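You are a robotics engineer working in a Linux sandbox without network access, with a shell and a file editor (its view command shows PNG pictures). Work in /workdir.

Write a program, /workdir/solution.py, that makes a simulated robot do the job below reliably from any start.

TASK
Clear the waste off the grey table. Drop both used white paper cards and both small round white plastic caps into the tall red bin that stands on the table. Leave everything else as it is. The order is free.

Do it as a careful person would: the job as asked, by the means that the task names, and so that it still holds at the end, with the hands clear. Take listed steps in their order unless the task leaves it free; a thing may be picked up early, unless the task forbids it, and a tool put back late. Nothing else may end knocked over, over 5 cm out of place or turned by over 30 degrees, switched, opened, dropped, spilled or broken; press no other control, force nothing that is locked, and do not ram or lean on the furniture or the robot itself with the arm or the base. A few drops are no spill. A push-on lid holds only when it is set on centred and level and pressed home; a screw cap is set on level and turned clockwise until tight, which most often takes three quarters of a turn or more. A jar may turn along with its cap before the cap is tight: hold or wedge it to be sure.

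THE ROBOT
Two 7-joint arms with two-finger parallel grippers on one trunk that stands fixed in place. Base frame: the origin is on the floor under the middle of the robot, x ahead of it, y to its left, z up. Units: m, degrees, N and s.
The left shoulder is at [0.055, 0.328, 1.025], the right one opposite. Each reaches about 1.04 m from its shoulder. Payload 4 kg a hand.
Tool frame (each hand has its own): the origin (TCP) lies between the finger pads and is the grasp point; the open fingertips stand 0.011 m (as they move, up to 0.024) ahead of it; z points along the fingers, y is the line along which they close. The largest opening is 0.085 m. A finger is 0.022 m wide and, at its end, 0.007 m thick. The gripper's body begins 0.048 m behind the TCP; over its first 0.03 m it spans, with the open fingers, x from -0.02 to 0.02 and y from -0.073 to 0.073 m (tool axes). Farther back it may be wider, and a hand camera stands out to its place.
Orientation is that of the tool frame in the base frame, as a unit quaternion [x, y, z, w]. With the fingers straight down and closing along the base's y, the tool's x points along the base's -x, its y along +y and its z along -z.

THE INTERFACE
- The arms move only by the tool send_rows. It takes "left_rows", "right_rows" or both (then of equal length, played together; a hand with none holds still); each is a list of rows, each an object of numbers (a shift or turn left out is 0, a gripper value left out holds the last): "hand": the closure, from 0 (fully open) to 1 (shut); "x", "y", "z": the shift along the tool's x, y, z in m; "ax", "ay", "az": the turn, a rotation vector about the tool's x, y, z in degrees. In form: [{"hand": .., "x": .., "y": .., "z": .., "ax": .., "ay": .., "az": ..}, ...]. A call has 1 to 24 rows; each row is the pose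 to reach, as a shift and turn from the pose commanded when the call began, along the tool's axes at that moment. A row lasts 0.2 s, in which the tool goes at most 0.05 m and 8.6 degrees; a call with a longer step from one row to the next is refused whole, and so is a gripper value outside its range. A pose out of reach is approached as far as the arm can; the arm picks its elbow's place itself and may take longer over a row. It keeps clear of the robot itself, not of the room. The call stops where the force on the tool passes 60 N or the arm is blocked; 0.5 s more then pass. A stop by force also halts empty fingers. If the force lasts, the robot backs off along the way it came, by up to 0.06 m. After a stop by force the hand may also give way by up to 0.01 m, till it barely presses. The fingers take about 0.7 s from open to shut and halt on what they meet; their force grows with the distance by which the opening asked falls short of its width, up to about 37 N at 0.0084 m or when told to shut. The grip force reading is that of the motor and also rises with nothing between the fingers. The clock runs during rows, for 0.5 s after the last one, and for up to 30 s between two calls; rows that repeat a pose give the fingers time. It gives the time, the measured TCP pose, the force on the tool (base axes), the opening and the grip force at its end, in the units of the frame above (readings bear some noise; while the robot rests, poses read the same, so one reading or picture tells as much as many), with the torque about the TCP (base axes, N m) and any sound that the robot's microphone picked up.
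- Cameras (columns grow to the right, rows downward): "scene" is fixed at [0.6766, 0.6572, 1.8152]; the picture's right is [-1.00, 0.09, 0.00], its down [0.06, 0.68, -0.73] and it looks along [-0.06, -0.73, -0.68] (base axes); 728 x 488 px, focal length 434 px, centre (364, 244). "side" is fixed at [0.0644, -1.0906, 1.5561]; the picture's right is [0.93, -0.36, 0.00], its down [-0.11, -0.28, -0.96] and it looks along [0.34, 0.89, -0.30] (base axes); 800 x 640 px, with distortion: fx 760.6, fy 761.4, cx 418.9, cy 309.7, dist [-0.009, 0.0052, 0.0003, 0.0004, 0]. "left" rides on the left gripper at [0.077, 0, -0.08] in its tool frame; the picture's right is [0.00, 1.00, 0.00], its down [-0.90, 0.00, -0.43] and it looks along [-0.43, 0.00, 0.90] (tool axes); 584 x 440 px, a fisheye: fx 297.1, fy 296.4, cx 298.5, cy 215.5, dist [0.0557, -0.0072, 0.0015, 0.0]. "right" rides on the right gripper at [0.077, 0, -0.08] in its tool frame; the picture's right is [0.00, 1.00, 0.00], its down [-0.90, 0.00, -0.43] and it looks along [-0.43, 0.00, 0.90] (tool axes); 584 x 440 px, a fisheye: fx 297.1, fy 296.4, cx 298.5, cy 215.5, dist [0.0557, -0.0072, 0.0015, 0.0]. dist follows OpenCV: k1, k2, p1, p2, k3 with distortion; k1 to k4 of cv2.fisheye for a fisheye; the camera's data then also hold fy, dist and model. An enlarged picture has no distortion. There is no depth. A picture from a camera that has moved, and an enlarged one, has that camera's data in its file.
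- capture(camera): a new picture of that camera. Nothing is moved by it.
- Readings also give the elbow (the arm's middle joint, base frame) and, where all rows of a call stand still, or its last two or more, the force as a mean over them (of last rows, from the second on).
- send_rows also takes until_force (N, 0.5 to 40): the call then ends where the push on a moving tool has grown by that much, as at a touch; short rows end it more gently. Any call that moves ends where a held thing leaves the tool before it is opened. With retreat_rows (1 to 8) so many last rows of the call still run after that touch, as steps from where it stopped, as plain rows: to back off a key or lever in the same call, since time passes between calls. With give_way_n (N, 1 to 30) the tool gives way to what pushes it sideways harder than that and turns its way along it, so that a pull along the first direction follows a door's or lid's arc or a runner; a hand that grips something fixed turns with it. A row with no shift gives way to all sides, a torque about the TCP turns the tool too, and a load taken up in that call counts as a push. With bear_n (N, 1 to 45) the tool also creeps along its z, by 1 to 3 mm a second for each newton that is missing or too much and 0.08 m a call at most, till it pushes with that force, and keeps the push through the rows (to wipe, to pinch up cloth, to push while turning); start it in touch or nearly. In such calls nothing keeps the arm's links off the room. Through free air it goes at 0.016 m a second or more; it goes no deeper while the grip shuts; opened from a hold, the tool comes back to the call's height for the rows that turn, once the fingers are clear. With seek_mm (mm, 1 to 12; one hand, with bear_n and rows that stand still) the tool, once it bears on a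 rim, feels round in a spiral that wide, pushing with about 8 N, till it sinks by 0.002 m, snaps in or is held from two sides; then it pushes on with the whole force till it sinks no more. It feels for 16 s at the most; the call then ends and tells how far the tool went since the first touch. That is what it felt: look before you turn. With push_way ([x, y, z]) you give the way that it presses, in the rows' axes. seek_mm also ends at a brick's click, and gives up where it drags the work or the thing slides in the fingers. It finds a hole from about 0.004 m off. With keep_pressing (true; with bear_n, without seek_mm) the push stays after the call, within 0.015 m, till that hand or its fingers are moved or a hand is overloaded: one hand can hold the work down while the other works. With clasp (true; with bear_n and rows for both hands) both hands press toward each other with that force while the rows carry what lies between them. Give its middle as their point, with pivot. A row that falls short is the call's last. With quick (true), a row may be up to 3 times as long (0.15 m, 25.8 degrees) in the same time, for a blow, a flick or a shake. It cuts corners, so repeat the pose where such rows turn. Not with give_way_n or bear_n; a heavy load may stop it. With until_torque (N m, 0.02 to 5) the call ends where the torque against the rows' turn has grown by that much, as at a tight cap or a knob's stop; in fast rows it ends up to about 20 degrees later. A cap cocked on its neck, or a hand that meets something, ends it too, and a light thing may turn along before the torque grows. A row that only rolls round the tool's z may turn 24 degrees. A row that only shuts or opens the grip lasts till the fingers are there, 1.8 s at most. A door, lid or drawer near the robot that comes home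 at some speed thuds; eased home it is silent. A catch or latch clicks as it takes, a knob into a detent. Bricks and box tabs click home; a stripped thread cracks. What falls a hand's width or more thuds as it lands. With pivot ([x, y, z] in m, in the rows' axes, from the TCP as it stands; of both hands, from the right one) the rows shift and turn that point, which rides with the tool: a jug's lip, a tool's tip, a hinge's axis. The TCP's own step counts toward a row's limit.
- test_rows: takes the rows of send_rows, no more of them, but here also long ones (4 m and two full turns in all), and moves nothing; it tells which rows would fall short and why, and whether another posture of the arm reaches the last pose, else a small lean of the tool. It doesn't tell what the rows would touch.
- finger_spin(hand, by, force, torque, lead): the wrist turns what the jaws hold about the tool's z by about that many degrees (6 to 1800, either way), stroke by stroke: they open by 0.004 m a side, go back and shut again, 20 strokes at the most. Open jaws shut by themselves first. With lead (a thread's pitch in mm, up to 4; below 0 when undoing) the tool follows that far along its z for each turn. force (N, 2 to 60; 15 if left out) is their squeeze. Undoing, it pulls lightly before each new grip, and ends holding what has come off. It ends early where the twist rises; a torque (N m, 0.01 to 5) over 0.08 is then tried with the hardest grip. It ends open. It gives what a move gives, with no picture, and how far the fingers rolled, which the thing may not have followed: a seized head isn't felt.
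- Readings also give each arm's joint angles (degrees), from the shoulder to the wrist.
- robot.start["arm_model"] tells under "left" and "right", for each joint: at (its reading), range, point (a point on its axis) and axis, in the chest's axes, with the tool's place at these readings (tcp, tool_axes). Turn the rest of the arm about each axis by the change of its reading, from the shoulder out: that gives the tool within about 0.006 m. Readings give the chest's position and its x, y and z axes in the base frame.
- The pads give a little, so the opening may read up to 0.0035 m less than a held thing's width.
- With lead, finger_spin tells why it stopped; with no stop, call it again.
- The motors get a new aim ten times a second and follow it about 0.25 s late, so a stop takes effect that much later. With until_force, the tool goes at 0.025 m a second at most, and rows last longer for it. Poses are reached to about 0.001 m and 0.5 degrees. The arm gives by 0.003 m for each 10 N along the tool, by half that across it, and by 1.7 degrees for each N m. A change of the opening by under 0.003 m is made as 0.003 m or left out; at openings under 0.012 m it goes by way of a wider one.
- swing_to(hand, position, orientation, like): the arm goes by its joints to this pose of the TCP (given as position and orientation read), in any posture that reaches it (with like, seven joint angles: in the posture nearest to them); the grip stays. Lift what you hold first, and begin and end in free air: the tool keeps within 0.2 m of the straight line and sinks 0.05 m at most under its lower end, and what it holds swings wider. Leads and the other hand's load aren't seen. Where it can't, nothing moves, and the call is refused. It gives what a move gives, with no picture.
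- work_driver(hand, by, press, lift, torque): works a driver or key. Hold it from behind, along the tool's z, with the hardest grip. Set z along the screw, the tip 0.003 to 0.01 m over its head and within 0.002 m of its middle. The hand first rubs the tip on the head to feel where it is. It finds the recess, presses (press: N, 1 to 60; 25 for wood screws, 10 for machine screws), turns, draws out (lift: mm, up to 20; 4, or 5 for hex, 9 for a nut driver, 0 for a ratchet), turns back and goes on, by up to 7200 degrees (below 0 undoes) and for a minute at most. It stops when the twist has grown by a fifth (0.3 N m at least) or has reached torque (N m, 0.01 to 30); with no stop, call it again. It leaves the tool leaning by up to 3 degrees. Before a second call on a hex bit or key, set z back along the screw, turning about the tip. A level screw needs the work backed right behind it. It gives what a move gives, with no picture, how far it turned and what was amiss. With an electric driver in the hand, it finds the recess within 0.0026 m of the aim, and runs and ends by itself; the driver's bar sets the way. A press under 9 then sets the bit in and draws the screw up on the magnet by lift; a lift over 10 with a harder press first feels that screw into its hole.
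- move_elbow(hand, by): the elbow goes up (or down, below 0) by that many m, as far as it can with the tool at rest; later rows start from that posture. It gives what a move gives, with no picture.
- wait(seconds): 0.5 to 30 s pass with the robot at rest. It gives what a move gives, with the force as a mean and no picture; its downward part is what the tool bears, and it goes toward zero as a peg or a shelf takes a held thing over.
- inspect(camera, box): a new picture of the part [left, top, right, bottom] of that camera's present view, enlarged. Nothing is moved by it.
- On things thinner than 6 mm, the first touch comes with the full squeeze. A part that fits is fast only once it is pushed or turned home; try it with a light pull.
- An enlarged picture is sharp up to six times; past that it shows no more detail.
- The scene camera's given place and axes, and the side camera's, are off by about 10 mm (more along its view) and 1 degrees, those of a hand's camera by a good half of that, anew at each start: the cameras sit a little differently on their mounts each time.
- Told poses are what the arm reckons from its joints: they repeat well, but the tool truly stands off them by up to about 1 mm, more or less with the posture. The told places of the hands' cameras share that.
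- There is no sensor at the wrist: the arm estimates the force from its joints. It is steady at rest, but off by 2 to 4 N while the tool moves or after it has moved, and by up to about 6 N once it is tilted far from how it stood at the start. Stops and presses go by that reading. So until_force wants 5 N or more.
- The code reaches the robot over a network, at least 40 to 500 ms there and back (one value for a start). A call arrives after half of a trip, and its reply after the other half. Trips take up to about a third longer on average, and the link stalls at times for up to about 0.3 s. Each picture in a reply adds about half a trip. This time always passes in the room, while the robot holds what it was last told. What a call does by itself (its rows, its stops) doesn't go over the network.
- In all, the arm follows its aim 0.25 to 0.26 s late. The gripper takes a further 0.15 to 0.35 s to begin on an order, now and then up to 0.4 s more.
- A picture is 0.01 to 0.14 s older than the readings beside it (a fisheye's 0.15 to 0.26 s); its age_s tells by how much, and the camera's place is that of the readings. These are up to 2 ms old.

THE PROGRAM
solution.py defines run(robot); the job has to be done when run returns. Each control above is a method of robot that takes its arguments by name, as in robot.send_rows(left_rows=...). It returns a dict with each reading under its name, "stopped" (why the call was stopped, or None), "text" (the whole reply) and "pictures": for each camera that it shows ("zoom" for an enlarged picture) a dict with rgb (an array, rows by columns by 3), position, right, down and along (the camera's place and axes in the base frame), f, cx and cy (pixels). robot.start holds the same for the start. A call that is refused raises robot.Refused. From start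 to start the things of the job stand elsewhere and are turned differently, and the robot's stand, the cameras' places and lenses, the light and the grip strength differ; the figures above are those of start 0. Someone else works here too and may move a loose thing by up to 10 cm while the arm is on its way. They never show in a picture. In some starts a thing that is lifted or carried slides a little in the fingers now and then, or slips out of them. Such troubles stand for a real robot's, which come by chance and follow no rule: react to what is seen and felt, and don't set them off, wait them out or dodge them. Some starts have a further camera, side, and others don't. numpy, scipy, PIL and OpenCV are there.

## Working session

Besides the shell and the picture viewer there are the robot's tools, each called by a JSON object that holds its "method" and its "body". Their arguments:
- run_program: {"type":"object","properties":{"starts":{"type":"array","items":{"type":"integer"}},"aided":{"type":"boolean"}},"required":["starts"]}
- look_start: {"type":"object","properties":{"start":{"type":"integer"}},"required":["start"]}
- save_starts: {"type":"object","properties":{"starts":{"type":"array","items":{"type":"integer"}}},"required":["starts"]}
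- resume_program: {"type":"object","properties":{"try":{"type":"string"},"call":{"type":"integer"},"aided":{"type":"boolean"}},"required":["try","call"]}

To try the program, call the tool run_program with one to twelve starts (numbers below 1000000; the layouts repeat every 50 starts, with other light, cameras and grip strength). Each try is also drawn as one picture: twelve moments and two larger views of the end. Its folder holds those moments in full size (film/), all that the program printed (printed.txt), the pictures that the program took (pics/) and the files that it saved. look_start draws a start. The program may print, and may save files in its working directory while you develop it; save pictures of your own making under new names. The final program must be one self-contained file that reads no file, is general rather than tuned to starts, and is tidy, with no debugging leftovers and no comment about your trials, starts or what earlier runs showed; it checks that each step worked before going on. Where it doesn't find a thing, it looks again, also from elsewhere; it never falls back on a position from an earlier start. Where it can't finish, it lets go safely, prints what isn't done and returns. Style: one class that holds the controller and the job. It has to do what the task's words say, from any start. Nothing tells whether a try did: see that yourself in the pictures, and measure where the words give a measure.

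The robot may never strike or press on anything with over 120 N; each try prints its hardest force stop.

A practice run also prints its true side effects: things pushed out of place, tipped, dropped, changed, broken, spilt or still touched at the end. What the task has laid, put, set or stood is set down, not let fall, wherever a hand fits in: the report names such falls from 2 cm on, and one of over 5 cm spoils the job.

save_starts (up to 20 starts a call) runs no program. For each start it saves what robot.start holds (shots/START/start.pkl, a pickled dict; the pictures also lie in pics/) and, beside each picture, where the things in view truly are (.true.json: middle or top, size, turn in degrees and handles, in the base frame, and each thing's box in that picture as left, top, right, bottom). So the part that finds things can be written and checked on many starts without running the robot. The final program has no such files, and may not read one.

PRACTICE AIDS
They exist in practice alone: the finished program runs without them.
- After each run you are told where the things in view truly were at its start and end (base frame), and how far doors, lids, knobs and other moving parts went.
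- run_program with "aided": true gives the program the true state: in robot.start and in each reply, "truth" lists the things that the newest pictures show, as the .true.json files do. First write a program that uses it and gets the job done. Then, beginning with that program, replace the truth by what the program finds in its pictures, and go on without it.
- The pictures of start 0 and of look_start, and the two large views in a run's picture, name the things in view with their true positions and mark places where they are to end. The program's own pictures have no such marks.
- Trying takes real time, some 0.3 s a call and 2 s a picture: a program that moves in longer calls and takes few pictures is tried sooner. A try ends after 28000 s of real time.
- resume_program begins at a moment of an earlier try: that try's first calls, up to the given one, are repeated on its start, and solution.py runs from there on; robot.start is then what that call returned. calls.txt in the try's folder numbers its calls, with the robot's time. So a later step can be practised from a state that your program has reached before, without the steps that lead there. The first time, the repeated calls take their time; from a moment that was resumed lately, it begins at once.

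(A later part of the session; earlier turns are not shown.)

View /workdir/viz/a.png

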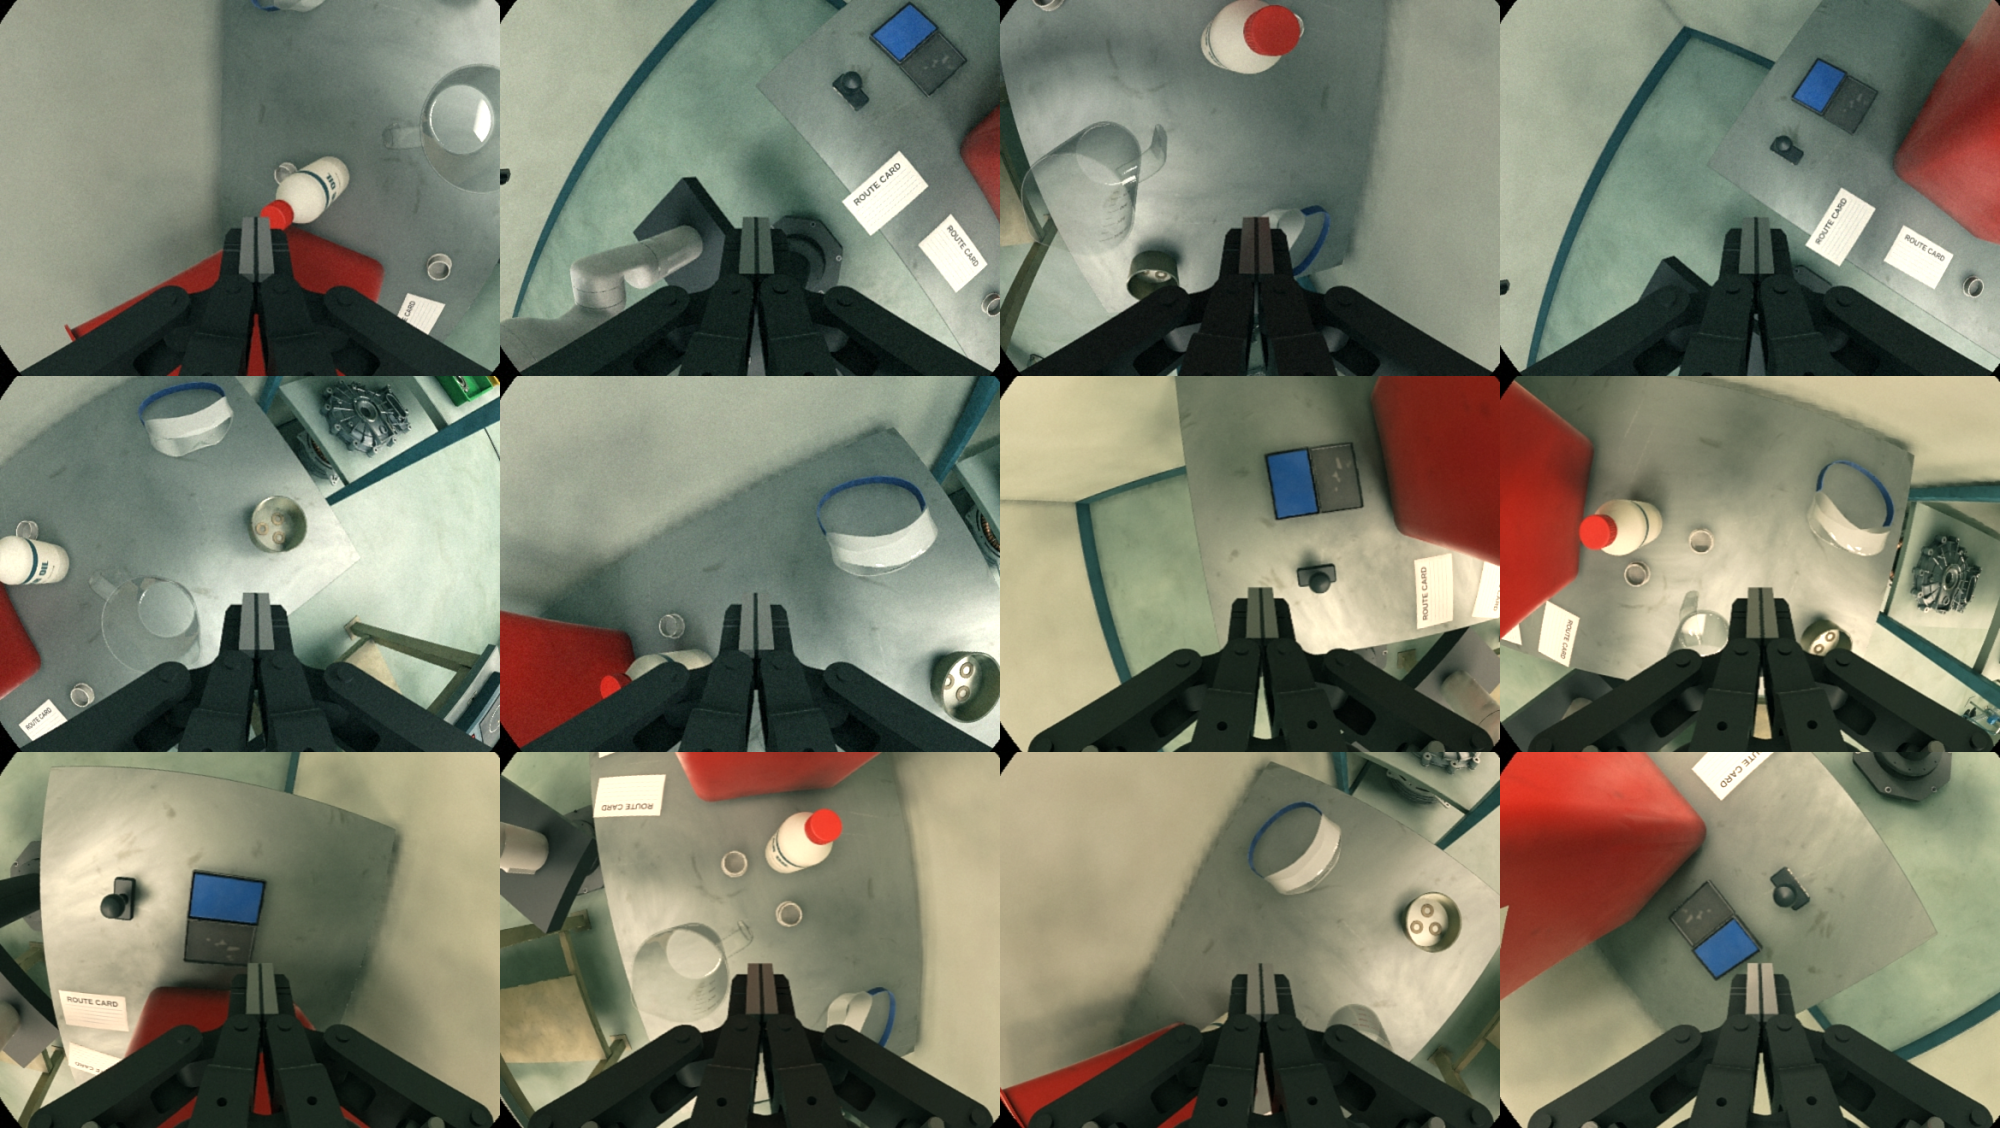

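```bash
cd /workdir && ls -la . parts runs && wc -l parts/*.py
```

```text
.:
total 148
drwxr-xr-x  8 agent agent  4096 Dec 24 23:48 .
drwxr-xr-x 22 root  root   4096 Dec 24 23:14 ..
-rwxr-xr-x  1 agent agent   196 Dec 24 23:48 build.sh
-rw-r--r--  1 agent agent  1422 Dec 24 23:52 dev_all.py
-rw-r--r--  1 agent agent   784 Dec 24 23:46 dev_b.py
-rw-r--r--  1 agent agent  1364 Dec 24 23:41 dev_b2.py
-rw-r--r--  1 agent agent  1890 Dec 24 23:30 dev_f.py
-rw-r--r--  1 agent agent   598 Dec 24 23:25 dev_k0.py
-rw-r--r--  1 agent agent  1699 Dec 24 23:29 dev_k1.py
-rw-r--r--  1 agent agent   688 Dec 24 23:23 dev_montage.py
-rw-r--r--  1 agent agent   945 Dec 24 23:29 dev_o.py
-rw-r--r--  1 agent agent   317 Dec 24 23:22 dev_util.py
-rw-r--r--  1 agent agent  1323 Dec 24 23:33 dev_wrap.py
-rw-r--r--  1 agent agent  3947 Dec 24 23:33 exp1.py
-rw-r--r--  1 agent agent  2792 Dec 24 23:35 exp2.py
-rw-r--r--  1 agent agent   742 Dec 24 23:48 exp3.py
drwxr-xr-x  2 agent agent  4096 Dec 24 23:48 parts
drwxr-xr-x  2 agent agent  4096 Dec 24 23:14 pics
drwxr-xr-x  9 agent agent  4096 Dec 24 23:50 runs
drwxr-xr-x 32 agent agent  4096 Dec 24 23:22 shots
-rw-r--r--  1 agent agent 54176 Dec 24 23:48 solution.py
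drwxr-xr-x  3 agent agent  4096 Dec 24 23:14 start0
drwxr-xr-x  2 agent agent  4096 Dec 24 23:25 viz

parts:
total 76
drwxr-xr-x 2 agent agent  4096 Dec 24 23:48 .
drwxr-xr-x 8 agent agent  4096 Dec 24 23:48 ..
-rw-r--r-- 1 agent agent  8278 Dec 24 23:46 a_geometry.py
-rw-r--r-- 1 agent agent  6019 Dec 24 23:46 b_kinematics.py
-rw-r--r-- 1 agent agent  4676 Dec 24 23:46 c_planning.py
-rw-r--r-- 1 agent agent  6360 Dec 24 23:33 d_motion.py
-rw-r--r-- 1 agent agent 11255 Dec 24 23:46 e_seeing.py
-rw-r--r-- 1 agent agent 10116 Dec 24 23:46 f_cards.py
-rw-r--r-- 1 agent agent  5407 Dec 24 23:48 h_survey.py

runs:
total 36
drwxr-xr-x 9 agent agent 4096 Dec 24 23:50 .
drwxr-xr-x 8 agent agent 4096 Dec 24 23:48 ..
drwxr-xr-x 4 agent agent 4096 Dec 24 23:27 003_start2
drwxr-xr-x 4 agent agent 4096 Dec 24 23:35 004_start3
drwxr-xr-x 4 agent agent 4096 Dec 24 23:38 005_start3
drwxr-xr-x 4 agent agent 4096 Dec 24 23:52 006_start1
drwxr-xr-x 4 agent agent 4096 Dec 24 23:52 006_start12
drwxr-xr-x 4 agent agent 4096 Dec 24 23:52 006_start19
drwxr-xr-x 4 agent agent 4096 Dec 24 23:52 006_start21
  190 parts/a_geometry.py
  109 parts/b_kinematics.py
   76 parts/c_planning.py
  110 parts/d_motion.py
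  192 parts/e_seeing.py
  153 parts/f_cards.py
   95 parts/h_survey.py
  925 total
```

```bash
cd /workdir && cat parts/a_geometry.py parts/b_kinematics.py
```

```text
"""Clears two paper cards and two plastic caps off a table into the tall red bin on it.

The table is surveyed with the hand cameras and every move is planned against what was seen.
A cap is pinched from above.  A card is drawn part way over the table's edge and then taken by
its faces.  Each thing is looked at again before it is touched, and the table is surveyed until
nothing is left on it.
"""
import cv2
import numpy as np
from scipy import ndimage, optimize
from scipy.sparse import csgraph
from scipy.spatial.transform import Rotation

UP = np.array([0.0, 0.0, 1.0])

# Sizes of the things, in m.
CARD_HALF = np.array([0.0635, 0.038])
CARD_THICKNESS = 0.0015
TABLE_LENGTH, TABLE_DEPTH = 1.2, 0.6
CAP_RADIUS, CAP_HEIGHT = 0.021, 0.02
BIN_HEIGHT, BIN_HALF_TOP, BIN_HALF_FOOT, BIN_CORNER = 0.42, 0.15, 0.122, 0.025
BOTTLE_RADIUS, BOTTLE_HEIGHT = 0.035, 0.191
JUG_RADIUS, JUG_FOOT, JUG_HEIGHT = 0.059, 0.046, 0.145

# Gaps kept while travelling: hand to table, fingers to table, arm to things, arm to robot.
TRAVEL_GAPS = np.array([0.04, 0.035, 0.04, 0.025])
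JOINT_WEIGHTS = np.array([1.0, 1.0, 0.8, 0.8, 0.5, 0.5, 0.25])

# The arm as balls: link, centre in the frame of the link's joint (arm stretched upward, y toward
# the robot's outer side), radius.
ARM_BALLS = [
    (0, 0, -0.005, 0.05, 0.05), (0, 0, -0.025, 0.128, 0.052),
    (1, 0, 0.025, 0.0, 0.052), (1, 0, 0.03, 0.06, 0.043), (1, 0, 0.022, 0.12, 0.045), (1, 0, 0.008, 0.18, 0.048),
    (2, 0, 0.0, 0.02, 0.048), (2, 0, 0.012, 0.08, 0.046), (2, 0, 0.02, 0.14, 0.043), (2, 0, 0.02, 0.21, 0.052),
    (3, 0, -0.025, 0.0, 0.052), (3, 0, -0.03, 0.06, 0.041), (3, 0, -0.022, 0.12, 0.039), (3, 0, -0.008, 0.18, 0.04),
    (4, 0, 0.0, 0.02, 0.04), (4, 0, 0.018, 0.06, 0.04), (4, 0, 0.028, 0.106, 0.042),
    (5, 0, -0.028, 0.0, 0.042), (5, 0, -0.018, 0.045, 0.04), (5, 0, 0.0, 0.085, 0.04),
]
# The hand without its fingers, in the tool frame: centre, radius.
HAND_BALLS = [
    (0, 0, -0.185, 0.041), (0, 0, -0.148, 0.041), (0, 0, -0.112, 0.041), (0, -0.014, -0.078, 0.028),
    (0, 0.014, -0.078, 0.028),
    (-0.04, 0, -0.135, 0.021), (-0.04, 0, -0.105, 0.021), (0.058, 0, -0.105, 0.016), (0.083, 0, -0.092, 0.021),
    (0.062, -0.03, -0.147, 0.022), (0.062, 0, -0.147, 0.024), (0.062, 0.03, -0.147, 0.022),
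]


def unit(v):
    v = np.asarray(v, float)
    return v / np.linalg.norm(v, axis=-1, keepdims=True)


def wrap(angle, period=2 * np.pi):
    return (angle + period / 2) % period - period / 2


def heading(angle):
    """Level unit vectors for angles about the vertical."""
    angle = np.asarray(angle, float)
    return np.stack([np.cos(angle), np.sin(angle), np.zeros_like(angle)], -1)


def turn_about(axis, angle):
    """Rotation matrices about a coordinate axis (0, 1 or 2), for an array of angles."""
    angle = np.asarray(angle, float)
    i, j = (axis + 1) % 3, (axis + 2) % 3
    m = np.zeros(angle.shape + (3, 3))
    m[..., axis, axis] = 1
    m[..., i, i] = m[..., j, j] = np.cos(angle)
    m[..., j, i] = np.sin(angle)
    m[..., i, j] = -m[..., j, i]
    return m


def tool_frame(z, x):
    """Tool axes, as columns, with the fingers along z and the camera's side as near x as can be."""
    z, x = np.broadcast_arrays(unit(z), np.asarray(x, float))
    y = unit(np.cross(z, x))
    return np.stack([np.cross(y, z), y, z], -1)


def product(*lists):
    """All combinations of the lists' values, one flat array for each list."""
    return [g.ravel() for g in np.meshgrid(*lists, indexing="ij")]


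def finger_reach(opening):
    """How far the fingertips stand ahead of the TCP."""
    return 0.0246 - 0.0133 * (opening / 0.085) ** 3


def finger_balls(opening):
    tip, half = finger_reach(opening), opening / 2
    knuckle = 0.045 + 0.012 * opening / 0.085
    balls = []
    for side in (-1, 1):
        for x in (-0.006, 0.006):
            balls += [(x, side * (half + 0.0035), tip - back, 0.0055) for back in (0.0055, 0.016)]
        balls += [(0, side * (half + 0.007), tip - 0.03, 0.013), (0, side * (half + 0.014), tip - 0.048, 0.018),
                  (0, side * (half + 0.014 + knuckle) / 2, -0.052, 0.02), (0, side * knuckle, -0.078, 0.02)]
    return balls


def box_distance(points, low, high):
    d = np.maximum(np.asarray(low) - points, points - np.asarray(high))
    return np.linalg.norm(np.maximum(d, 0), axis=-1) + np.minimum(d.max(-1), 0)


def segment_distance(points, a, b):
    a, b = np.asarray(a, float), np.asarray(b, float)
    share = np.clip((points - a) @ (b - a) / max((b - a) @ (b - a), 1e-12), 0, 1)
    return np.linalg.norm(points - a - share[..., None] * (b - a), axis=-1)


def unblocked(directions, centres, radii):
    """Which sight lines from the origin miss all the balls, other than those right at the origin."""
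    span = np.linalg.norm(centres, axis=1)
    apart = span > 0.05
    return (directions @ unit(centres[apart]).T < np.sqrt(np.maximum(1 - (radii / span)[apart] ** 2, 0))).all(-1)


def card_border(long_count, short_count):
    """Points along a card's four sides, in its own frame, and the sides' outward directions."""
    points, normals = [], []
    for axis, count in ((1, long_count), (0, short_count)):
        for sign in (1, -1):
            normal = sign * np.eye(3)[axis]
            for share in (np.arange(count) + 0.5) / count * 1.8 - 0.9:
                points.append(normal * CARD_HALF[axis] + np.eye(3)[1 - axis] * share * CARD_HALF[1 - axis])
                normals.append(normal)
    return np.array(points), np.array(normals)


def project(picture, points):
    """Pixels (column, row) of base-frame points, and whether they fall inside the picture."""
    d = np.asarray(points, float) - picture["position"]
    x, y, z = d @ picture["right"], d @ picture["down"], d @ picture["along"]
    k = picture.get("dist")
    if picture.get("model") == "fisheye":
        r = np.maximum(np.hypot(x, y), 1e-9)
        t = np.arctan2(r, z)
        t2 = t * t
        scale = t * (1 + t2 * (k[0] + t2 * (k[1] + t2 * (k[2] + t2 * k[3])))) / r
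        x, y, ahead = x * scale, y * scale, t < 1.02
    else:
        ahead = z > 0.02
        x, y = x / np.maximum(z, 0.02), y / np.maximum(z, 0.02)
        if k is not None:
            r2 = np.minimum(x * x + y * y, 2.0)
            scale = 1 + r2 * (k[0] + r2 * (k[1] + r2 * k[4]))
            x, y = (x * scale + 2 * k[2] * x * y + k[3] * (r2 + 2 * x * x),
                    y * scale + 2 * k[3] * x * y + k[2] * (r2 + 2 * y * y))
    u, v = picture["cx"] + picture["f"] * x, picture["cy"] + picture.get("fy", picture["f"]) * y
    rows, columns = picture["rgb"].shape[:2]
    return np.stack([u, v], -1), ahead & (u >= 1) & (u <= columns - 2) & (v >= 1) & (v <= rows - 2)


def rays(picture, pixels):
    """Unit directions in the base frame through pixels (column, row)."""
    pixels = np.asarray(pixels, float)
    x = (pixels[..., 0] - picture["cx"]) / picture["f"]
    y = (pixels[..., 1] - picture["cy"]) / picture.get("fy", picture["f"])
    k, z = picture.get("dist"), np.ones_like(x)
    if picture.get("model") == "fisheye":
        r = np.maximum(np.hypot(x, y), 1e-9)
        t = r
        for _ in range(6):
            t2 = t * t
            t = r / (1 + t2 * (k[0] + t2 * (k[1] + t2 * (k[2] + t2 * k[3]))))
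        x, y, z = x * np.sin(t) / r, y * np.sin(t) / r, np.cos(t)
    elif k is not None:
        r2 = x * x + y * y
        scale = 1 + r2 * (k[0] + r2 * (k[1] + r2 * k[4]))
        x, y = x / scale, y / scale
    return unit(x[..., None] * picture["right"] + y[..., None] * picture["down"] + z[..., None] * picture["along"])


def on_level(picture, pixels, height):
    """Where the rays through pixels meet the level plane at that height."""
    d = rays(picture, pixels)
    return picture["position"] + d * ((height - picture["position"][2]) / np.minimum(d[..., 2], -1e-3))[..., None]


def sample(image, pixels):
    """Bilinear samples of an image at an array of pixels (column, row)."""
    flat = np.asarray(pixels, np.float32).reshape(-1, 2)
    padded = np.pad(flat, ((0, -len(flat) % 512), (0, 0))).reshape(-1, 512, 2)
    values = cv2.remap(image, padded, None, cv2.INTER_LINEAR, borderMode=cv2.BORDER_REPLICATE)
    return values.reshape((-1,) + image.shape[2:])[:len(flat)].reshape(np.shape(pixels)[:-1] + image.shape[2:])


class TableClearer:
    """The controller and the job."""

    def __init__(self, robot):
        self.robot = robot
        self.reading = dict(robot.start)
        self.random = np.random.default_rng(0)
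        self.views = []
        self.mounts = {"left": np.zeros(6), "right": np.zeros(6)}
        self.aim_doubt = {"left": 0.015, "right": 0.015}
        self.height_doubt = 0.03
        self.surveyed = False
        self.cones = []
        self.arms = {hand: self.arm_model(hand) for hand in ("left", "right")}

    # ------------------------------------------------------------------ kinematics

    def arm_model(self, hand):
        """The arm's chain with all joints at zero, when it stands stretched upward."""
        told = self.robot.start["arm_model"][hand]
        points, axes = np.array(told["point"] + [told["tcp"]]), unit(told["axis"])
        tool = np.array(told["tool_axes"]).T
        for i, angle in enumerate(np.radians(told["at"])):
            back = Rotation.from_rotvec(-angle * axes[i]).as_matrix()
            points[i + 1:] = (points[i + 1:] - points[i]) @ back.T + points[i]
            axes[i + 1:], tool = axes[i + 1:] @ back.T, back @ tool
        points += self.robot.start["chest position"]
        balls = np.array(ARM_BALLS)
        balls[:, 2] *= np.sign(points[0, 1])
        return {"points": points, "steps": np.diff(points, axis=0), "signs": np.sign(axes.sum(1)),
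                "tool": Rotation.from_matrix(tool).as_matrix(), "range": np.radians(told["range"]), "balls": balls}

    def chain(self, hand, q):
        """Axes and origins of the seven joints' frames and of the tool, for rows of joint angles."""
        arm = self.arms[hand]
        q = np.atleast_2d(q) * arm["signs"]
        axes, origins = np.empty((len(q), 8, 3, 3)), np.empty((len(q), 8, 3))
        frame, origins[:, 0] = np.eye(3), arm["points"][0]
        for i in range(7):
            axes[:, i] = frame = frame @ turn_about(1 if i % 2 else 2, q[:, i])
            origins[:, i + 1] = origins[:, i] + frame @ arm["steps"][i]
        axes[:, 7] = frame @ arm["tool"]
        return axes, origins

    def converge(self, hand, q, position, frame, rounds=4):
        """The least change of the joint angles that brings the tool to the poses, and whether it got there."""
        arm, q = self.arms[hand], np.array(np.atleast_2d(q))
        for done in range(rounds + 1):
            axes, origins = self.chain(hand, q)
            twist = 0.5 * np.cross(axes[:, 7], frame, axis=-2).sum(-1)
            error = np.concatenate([position - origins[:, 7], twist], 1)
            if done == rounds:
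                break
            spin = np.stack([axes[:, i, :, 1 if i % 2 else 2] for i in range(7)], 1) * arm["signs"][:, None]
            jacobian = np.concatenate([np.cross(spin, origins[:, 7:] - origins[:, :7]), spin], 2)
            normal = jacobian.transpose(0, 2, 1) @ jacobian + 1e-5 * np.eye(6)
            q += np.clip((jacobian @ np.linalg.solve(normal, error[..., None]))[..., 0], -0.3, 0.3)
        return q, np.abs(error).max(1) < 1e-3

    def limit_room(self, hand, q):
        limits = self.arms[hand]["range"]
        return np.minimum(q - limits[:, 0], limits[:, 1] - q).min(-1)

    def postures(self, hand, positions, frames, swivels=16):
        """Joint angles that reach the poses, for elbow places all round, and the pose that each one reaches."""
        arm = self.arms[hand]
        positions, frames = np.broadcast_arrays(np.reshape(positions, (-1, 3, 1)), np.reshape(frames, (-1, 3, 3)))
        positions, heights = positions[..., 0], arm["points"][:, 2]
        upper, fore = heights[3] - heights[1], heights[5] - heights[3]
        span = positions - (heights[7] - heights[5]) * frames[:, :, 2] - [*arm["points"][0, :2], heights[1]]
        bend = ((span ** 2).sum(1) - upper ** 2 - fore ** 2) / (2 * upper * fore)
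        index, swivel, shoulder_way, wrist_way = product(
            np.flatnonzero((bend > -0.8) & (bend < 0.95)), np.arange(swivels) * 2 * np.pi / swivels, (1, -1), (1, -1))
        span, elbow = span[index], np.arccos(bend[index])
        lean = np.arctan2(fore * np.sin(elbow), upper + fore * np.cos(elbow))
        upper_axes = (turn_about(2, np.arctan2(span[:, 1], span[:, 0]))
                      @ turn_about(1, np.arctan2(np.hypot(span[:, 0], span[:, 1]), span[:, 2]))
                      @ turn_about(2, swivel) @ turn_about(1, -lean))
        wrist = (upper_axes @ turn_about(1, elbow)).transpose(0, 2, 1) @ frames[index] @ arm["tool"].T

        def three_angles(m, way):
            return [np.arctan2(way * m[:, 1, 2], way * m[:, 0, 2]), way * np.arccos(np.clip(m[:, 2, 2], -1, 1)),
                    np.arctan2(way * m[:, 2, 1], -way * m[:, 2, 0])]

        q = np.stack(three_angles(upper_axes, shoulder_way) + [elbow] + three_angles(wrist, wrist_way), 1)
        q *= arm["signs"]
        keep = self.limit_room(hand, q) > 0.04
        q, index = q[keep], index[keep]
        q, there = self.converge(hand, q, positions[index], frames[index], 3)
        keep = there & (self.limit_room(hand, q) > 0.07)
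        return q[keep], index[keep]

    def balls(self, hand, q, opening):
        """Centres of the balls that stand for the arm, for rows of joint angles, and their radii and links."""
        axes, origins = self.chain(hand, q)
        on_tool = np.array(HAND_BALLS + finger_balls(opening))
        balls = np.vstack([self.arms[hand]["balls"], np.column_stack([np.full(len(on_tool), 7), on_tool])])
        links = balls[:, 0].astype(int)
        centres = np.concatenate([origins[:, [i]] + balls[links == i, 1:4] @ axes[:, i].transpose(0, 2, 1)
                                  for i in np.unique(links)], 1)
        return centres, balls[:, 4], links

    def joints(self, hand):
        return np.radians(self.reading[hand + "_joint angles"])

    def pose(self, hand):
        return (np.array(self.reading[hand + "_position"]),
                Rotation.from_quat(self.reading[hand + "_orientation"]).as_matrix())
```

```bash
cd /workdir && cat parts/c_planning.py parts/d_motion.py
```

```text
    # ------------------------------------------------------------------ clearance

    def on_table(self, points):
        """Points in the table's frame: inward from its front edge, leftward along it, up from its top."""
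        return (points - self.table["origin"]) @ self.table["axes"]

    def from_table(self, points):
        return np.asarray(points, float) @ self.table["axes"].T + self.table["origin"]

    def bin_distance(self, points):
        """Distance to the bin, which counts as solid except for the upper part of its hollow."""
        p = (points - self.bin["foot"]) @ turn_about(2, self.bin["yaw"])
        z = p[..., 2]
        half = BIN_HALF_FOOT + (BIN_HALF_TOP - BIN_HALF_FOOT) * np.clip(z / BIN_HEIGHT, 0, 1)
        a, b = np.abs(p[..., 0]) - half + BIN_CORNER, np.abs(p[..., 1]) - half + BIN_CORNER
        side = np.hypot(np.maximum(a, 0), np.maximum(b, 0)) + np.minimum(np.maximum(a, b), 0) - BIN_CORNER
        wall = np.hypot(np.maximum(np.maximum(side, -side - 0.015), 0), np.maximum(z - BIN_HEIGHT, 0))
        return np.where(side < 0, np.minimum(wall, np.maximum(z - 0.6 * BIN_HEIGHT, 0)), wall)

    def table_distance(self, points):
        p = self.on_table(points)
        right, left = self.table["ends"]
        slab = box_distance(p, (0, right, -0.03), (TABLE_DEPTH, left, 0))
        legs = np.maximum(np.hypot(p[..., 0] - 0.05, np.minimum(p[..., 1] - right, left - p[..., 1]) - 0.05) - 0.04,
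                          p[..., 2] + 0.03)
        return np.minimum(slab, legs)

    def thing_distance(self, points):
        """Distance to the bin, to what else stands on the table, and to the room behind and beside it."""
        p = self.on_table(points)
        right, left = self.table["ends"]
        gap = np.minimum(TABLE_DEPTH - p[..., 0], self.bin_distance(points))
        gap = np.minimum(gap, np.hypot(np.maximum(p[..., 1] - right, 0), np.maximum(-p[..., 0] - 0.05, 0)))
        gap = np.minimum(gap, left + 0.3 - p[..., 1])
        if not self.surveyed:
            gap = np.minimum(gap, box_distance(p, (0.03, right, 0), (TABLE_DEPTH, left, BOTTLE_HEIGHT)))
        for centre, foot_radius, top_radius, height in self.cones:
            radius = foot_radius + (top_radius - foot_radius) * np.clip(p[..., 2] / height, 0, 1)
            side = np.hypot(points[..., 0] - centre[0], points[..., 1] - centre[1]) - radius
            gap = np.minimum(gap, np.hypot(np.maximum(side, 0), np.maximum(p[..., 2] - height, 0)))
        return gap

    def robot_clearance(self, hand, centres, radii, links):
        """Least gap between the arm and the robot's stand, its other arm and its own upper part."""
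        far, outer = links >= 2, links >= 4
        c, r = centres[:, far], radii[far]
        gap = np.minimum(box_distance(c, (-0.11, -0.48, 0.0), (0.165, 0.48, 0.74)), c[..., 0] + 0.3)
        gap = np.minimum(gap, segment_distance(c, (-0.035, 0, 0.74), (-0.035, 0, 1.6)) - 0.03)
        gap = np.minimum(gap, box_distance(c, (-0.08, -0.1, 1.52), (0.09, 0.1, 1.68)))
        for arm in self.arms.values():
            gap = np.minimum(gap, segment_distance(c, [*arm["points"][0, :2], 0.74], arm["points"][0]) - 0.05)
        gap = (gap - r).min(1)

        def pairs(a, ra, b, rb):
            squares = (a ** 2).sum(-1)[..., None] + (b ** 2).sum(-1)[:, None] - 2 * a @ b.transpose(0, 2, 1)
            return (np.sqrt(np.maximum(squares, 0)) - ra[:, None] - rb).min((1, 2))

        other = "left" if hand == "right" else "right"
        others, other_radii, _ = self.balls(other, self.joints(other), self.reading[other + "_opening"])
        big, other_big = radii > 0.017, other_radii > 0.017
        near = pairs(centres[:, far & big], radii[far & big], others[:, other_big], other_radii[other_big])
        own = pairs(centres[:, outer & big], radii[outer & big], centres[:, links <= 2], radii[links <= 2])
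        return np.minimum(gap, np.minimum(near - 0.025, own))

    def clearances(self, hand, q, opening):
        """For rows of joint angles, the least gaps: hand to table, fingers to table, to things, to the robot."""
        q, out = np.atleast_2d(q), []
        for part in np.array_split(q, len(q) // 1000 + 1):
            centres, radii, links = self.balls(hand, part, opening)
            far, fingers = links >= 2, radii < 0.015
            table = self.table_distance(centres) - radii
            out.append(np.stack([table[:, far & ~fingers].min(1), table[:, fingers].min(1),
                                 (self.thing_distance(centres[:, far]) - radii[far]).min(1),
                                 self.robot_clearance(hand, centres, radii, links)], 1))
        return np.concatenate(out)

    # ------------------------------------------------------------------ planning

    def rank(self, hand, positions, frames, opening, need, cost, swivels=12):
        """Ways to follow the candidate tool paths (candidate, pose), best first, as (cost, candidate, joints).

        The joints are those at the path's first pose; the search starts at its last, the tightest.
        """
        q, index = self.postures(hand, positions[:, -1], frames[:, -1], swivels)
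        least, room = np.full((len(q), 4), 1.0), np.full(len(q), np.pi)
        for step in range(positions.shape[1] - 1, -1, -1):
            if not len(q):
                return []
            moved, there = self.converge(hand, q, positions[index, step], frames[index, step], 3)
            there &= np.abs(moved - q).max(1) < 0.6
            least = np.minimum(least, self.clearances(hand, moved, opening))
            room = np.minimum(room, np.minimum(self.limit_room(hand, moved), moved[:, 3] - 0.25))
            keep = there & (least >= need).all(1) & (room > 0.07)
            q, index, least, room = moved[keep], index[keep], least[keep], room[keep]
        total = (cost[index] + 60 * np.maximum(0.035 - least[:, 2], 0) + 20 * np.maximum(0.05 - least[:, 3], 0)
                 + 30 * np.maximum(0.025 - least[:, 0], 0) + 3 * np.maximum(0.3 - room, 0)
                 + 0.12 * np.linalg.norm((q - self.joints(hand)) * JOINT_WEIGHTS, axis=1))
        return [(total[i], index[i], q[i]) for i in np.argsort(total)]

    def route(self, hand, goal, opening, risk=None):
        """Joint waypoints from the present posture to the goal that keep clear of everything, or None."""
        ends = np.array([self.joints(hand), goal])
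        at_ends = self.clearances(hand, ends, opening) - 0.003

        def clear(q):
            away = np.linalg.norm((q[:, None] - ends) * JOINT_WEIGHTS, axis=2)
            need = np.minimum(TRAVEL_GAPS, (at_ends + 0.04 * np.maximum(away - 0.1, 0)[..., None]).min(1))
            return (self.clearances(hand, q, opening) >= need).all(1)

        def edge_cost(a, b):
            length = np.linalg.norm((a - b) * JOINT_WEIGHTS)
            q = np.linspace(a, b, int(length / 0.025) + 3)
            if not clear(q[::6]).all() or not clear(q).all():
                return np.inf
            return 0.15 + length * (1 + (risk(q).mean() if risk else 0))

        if edge_cost(*ends) < 0.2 + 1.2 * np.linalg.norm((ends[0] - ends[1]) * JOINT_WEIGHTS):
            return [goal]
        limits = self.arms[hand]["range"]
        for count, spread in ((150, 0.5), (300, 0.9), (500, 1.4)):
            share = np.clip(self.random.uniform(-0.25, 1.25, (count * 12, 1)), 0, 1)
            q = ends[0] + share * (ends[1] - ends[0])
            q += self.random.normal(size=q.shape) * self.random.uniform(0.1, spread, share.shape)
            q = np.clip(q, limits[:, 0] + 0.1, limits[:, 1] - 0.1)
            q = q[clear(q)]
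            danger = risk(q) if risk else np.zeros(len(q))
            pick = np.argsort(danger + self.random.uniform(0, 1, len(q)))[:count]
            nodes, danger = np.vstack([ends, q[pick]]), np.concatenate([[0, 0], danger[pick]])
            length = np.linalg.norm((nodes[:, None] - nodes) * JOINT_WEIGHTS, axis=2)
            costs = 0.15 + length * (1 + 0.25 * (danger[:, None] + danger))
            checked = np.zeros(costs.shape, bool)
            for _ in range(count):
                reach, before = csgraph.dijkstra(costs, indices=0, return_predecessors=True)
                if not np.isfinite(reach[1]):
                    break
                path = [1]
                while path[0]:
                    path.insert(0, before[path[0]])
                fresh = [(a, b) for a, b in zip(path, path[1:]) if not checked[a, b]]
                if not fresh:
                    return list(nodes[path[1:]])
                for a, b in fresh:
                    costs[a, b] = costs[b, a] = edge_cost(nodes[a], nodes[b])
                    checked[a, b] = checked[b, a] = True
        return None

    # ------------------------------------------------------------------ moving

    def call(self, control, **arguments):
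        reply = getattr(self.robot, control)(**arguments)
        self.reading.update(reply)
        return reply

    def swing(self, hand, goal):
        """Moves along the straight joint-space line, in pieces short enough for the robot to take as they are."""
        start = self.joints(hand)
        tcp = self.chain(hand, np.linspace(start, goal, 21))[1][:, 7]
        bows = segment_distance(tcp, tcp[0], tcp[-1]).max() > 0.08
        if bows or tcp[:, 2].min() < min(tcp[0, 2], tcp[-1, 2]) - 0.025 or np.abs(goal - start).max() > 1.6:
            return self.swing(hand, (start + goal) / 2) and self.swing(hand, goal)
        axes, origins = self.chain(hand, goal)
        try:
            reply = self.call("swing_to", hand=hand, position=origins[0, 7].tolist(), like=np.degrees(goal).tolist(),
                              orientation=Rotation.from_matrix(axes[0, 7]).as_quat().tolist())
        except self.robot.Refused:
            return False
        return not reply["stopped"] and np.abs(self.joints(hand) - goal).max() < 0.2

    def travel(self, hand, goal, risk=None):
        path = self.route(hand, goal, self.reading[hand + "_opening"], risk)
        return path is not None and all(self.swing(hand, q) for q in path)

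    def glide(self, hand, position, frame=None, speed=0.1, settle=1, **options):
        """Moves the tool in a straight line; gives the reason of a stop, or None."""
        here, axes = self.pose(hand)
        shift = (np.asarray(position) - here) @ axes
        turn = np.zeros(3) if frame is None else Rotation.from_matrix(axes.T @ frame).as_rotvec(degrees=True)
        count = int(min(max(np.linalg.norm(shift) / (0.2 * speed), np.linalg.norm(turn) / 6), 23 - settle)) + 1
        shares = list(np.arange(1, count + 1) / count) + [1.0] * settle
        rows = [dict(zip(("x", "y", "z", "ax", "ay", "az"), map(float, s * np.append(shift, turn)))) for s in shares]
        return self.call("send_rows", **{hand + "_rows": rows}, **options)["stopped"]

    def set_opening(self, hand, opening):
        rows = [{"hand": float(np.clip(1 - opening / 0.085, 0, 1))}] * 2
        return self.call("send_rows", **{hand + "_rows": rows})[hand + "_opening"]
```

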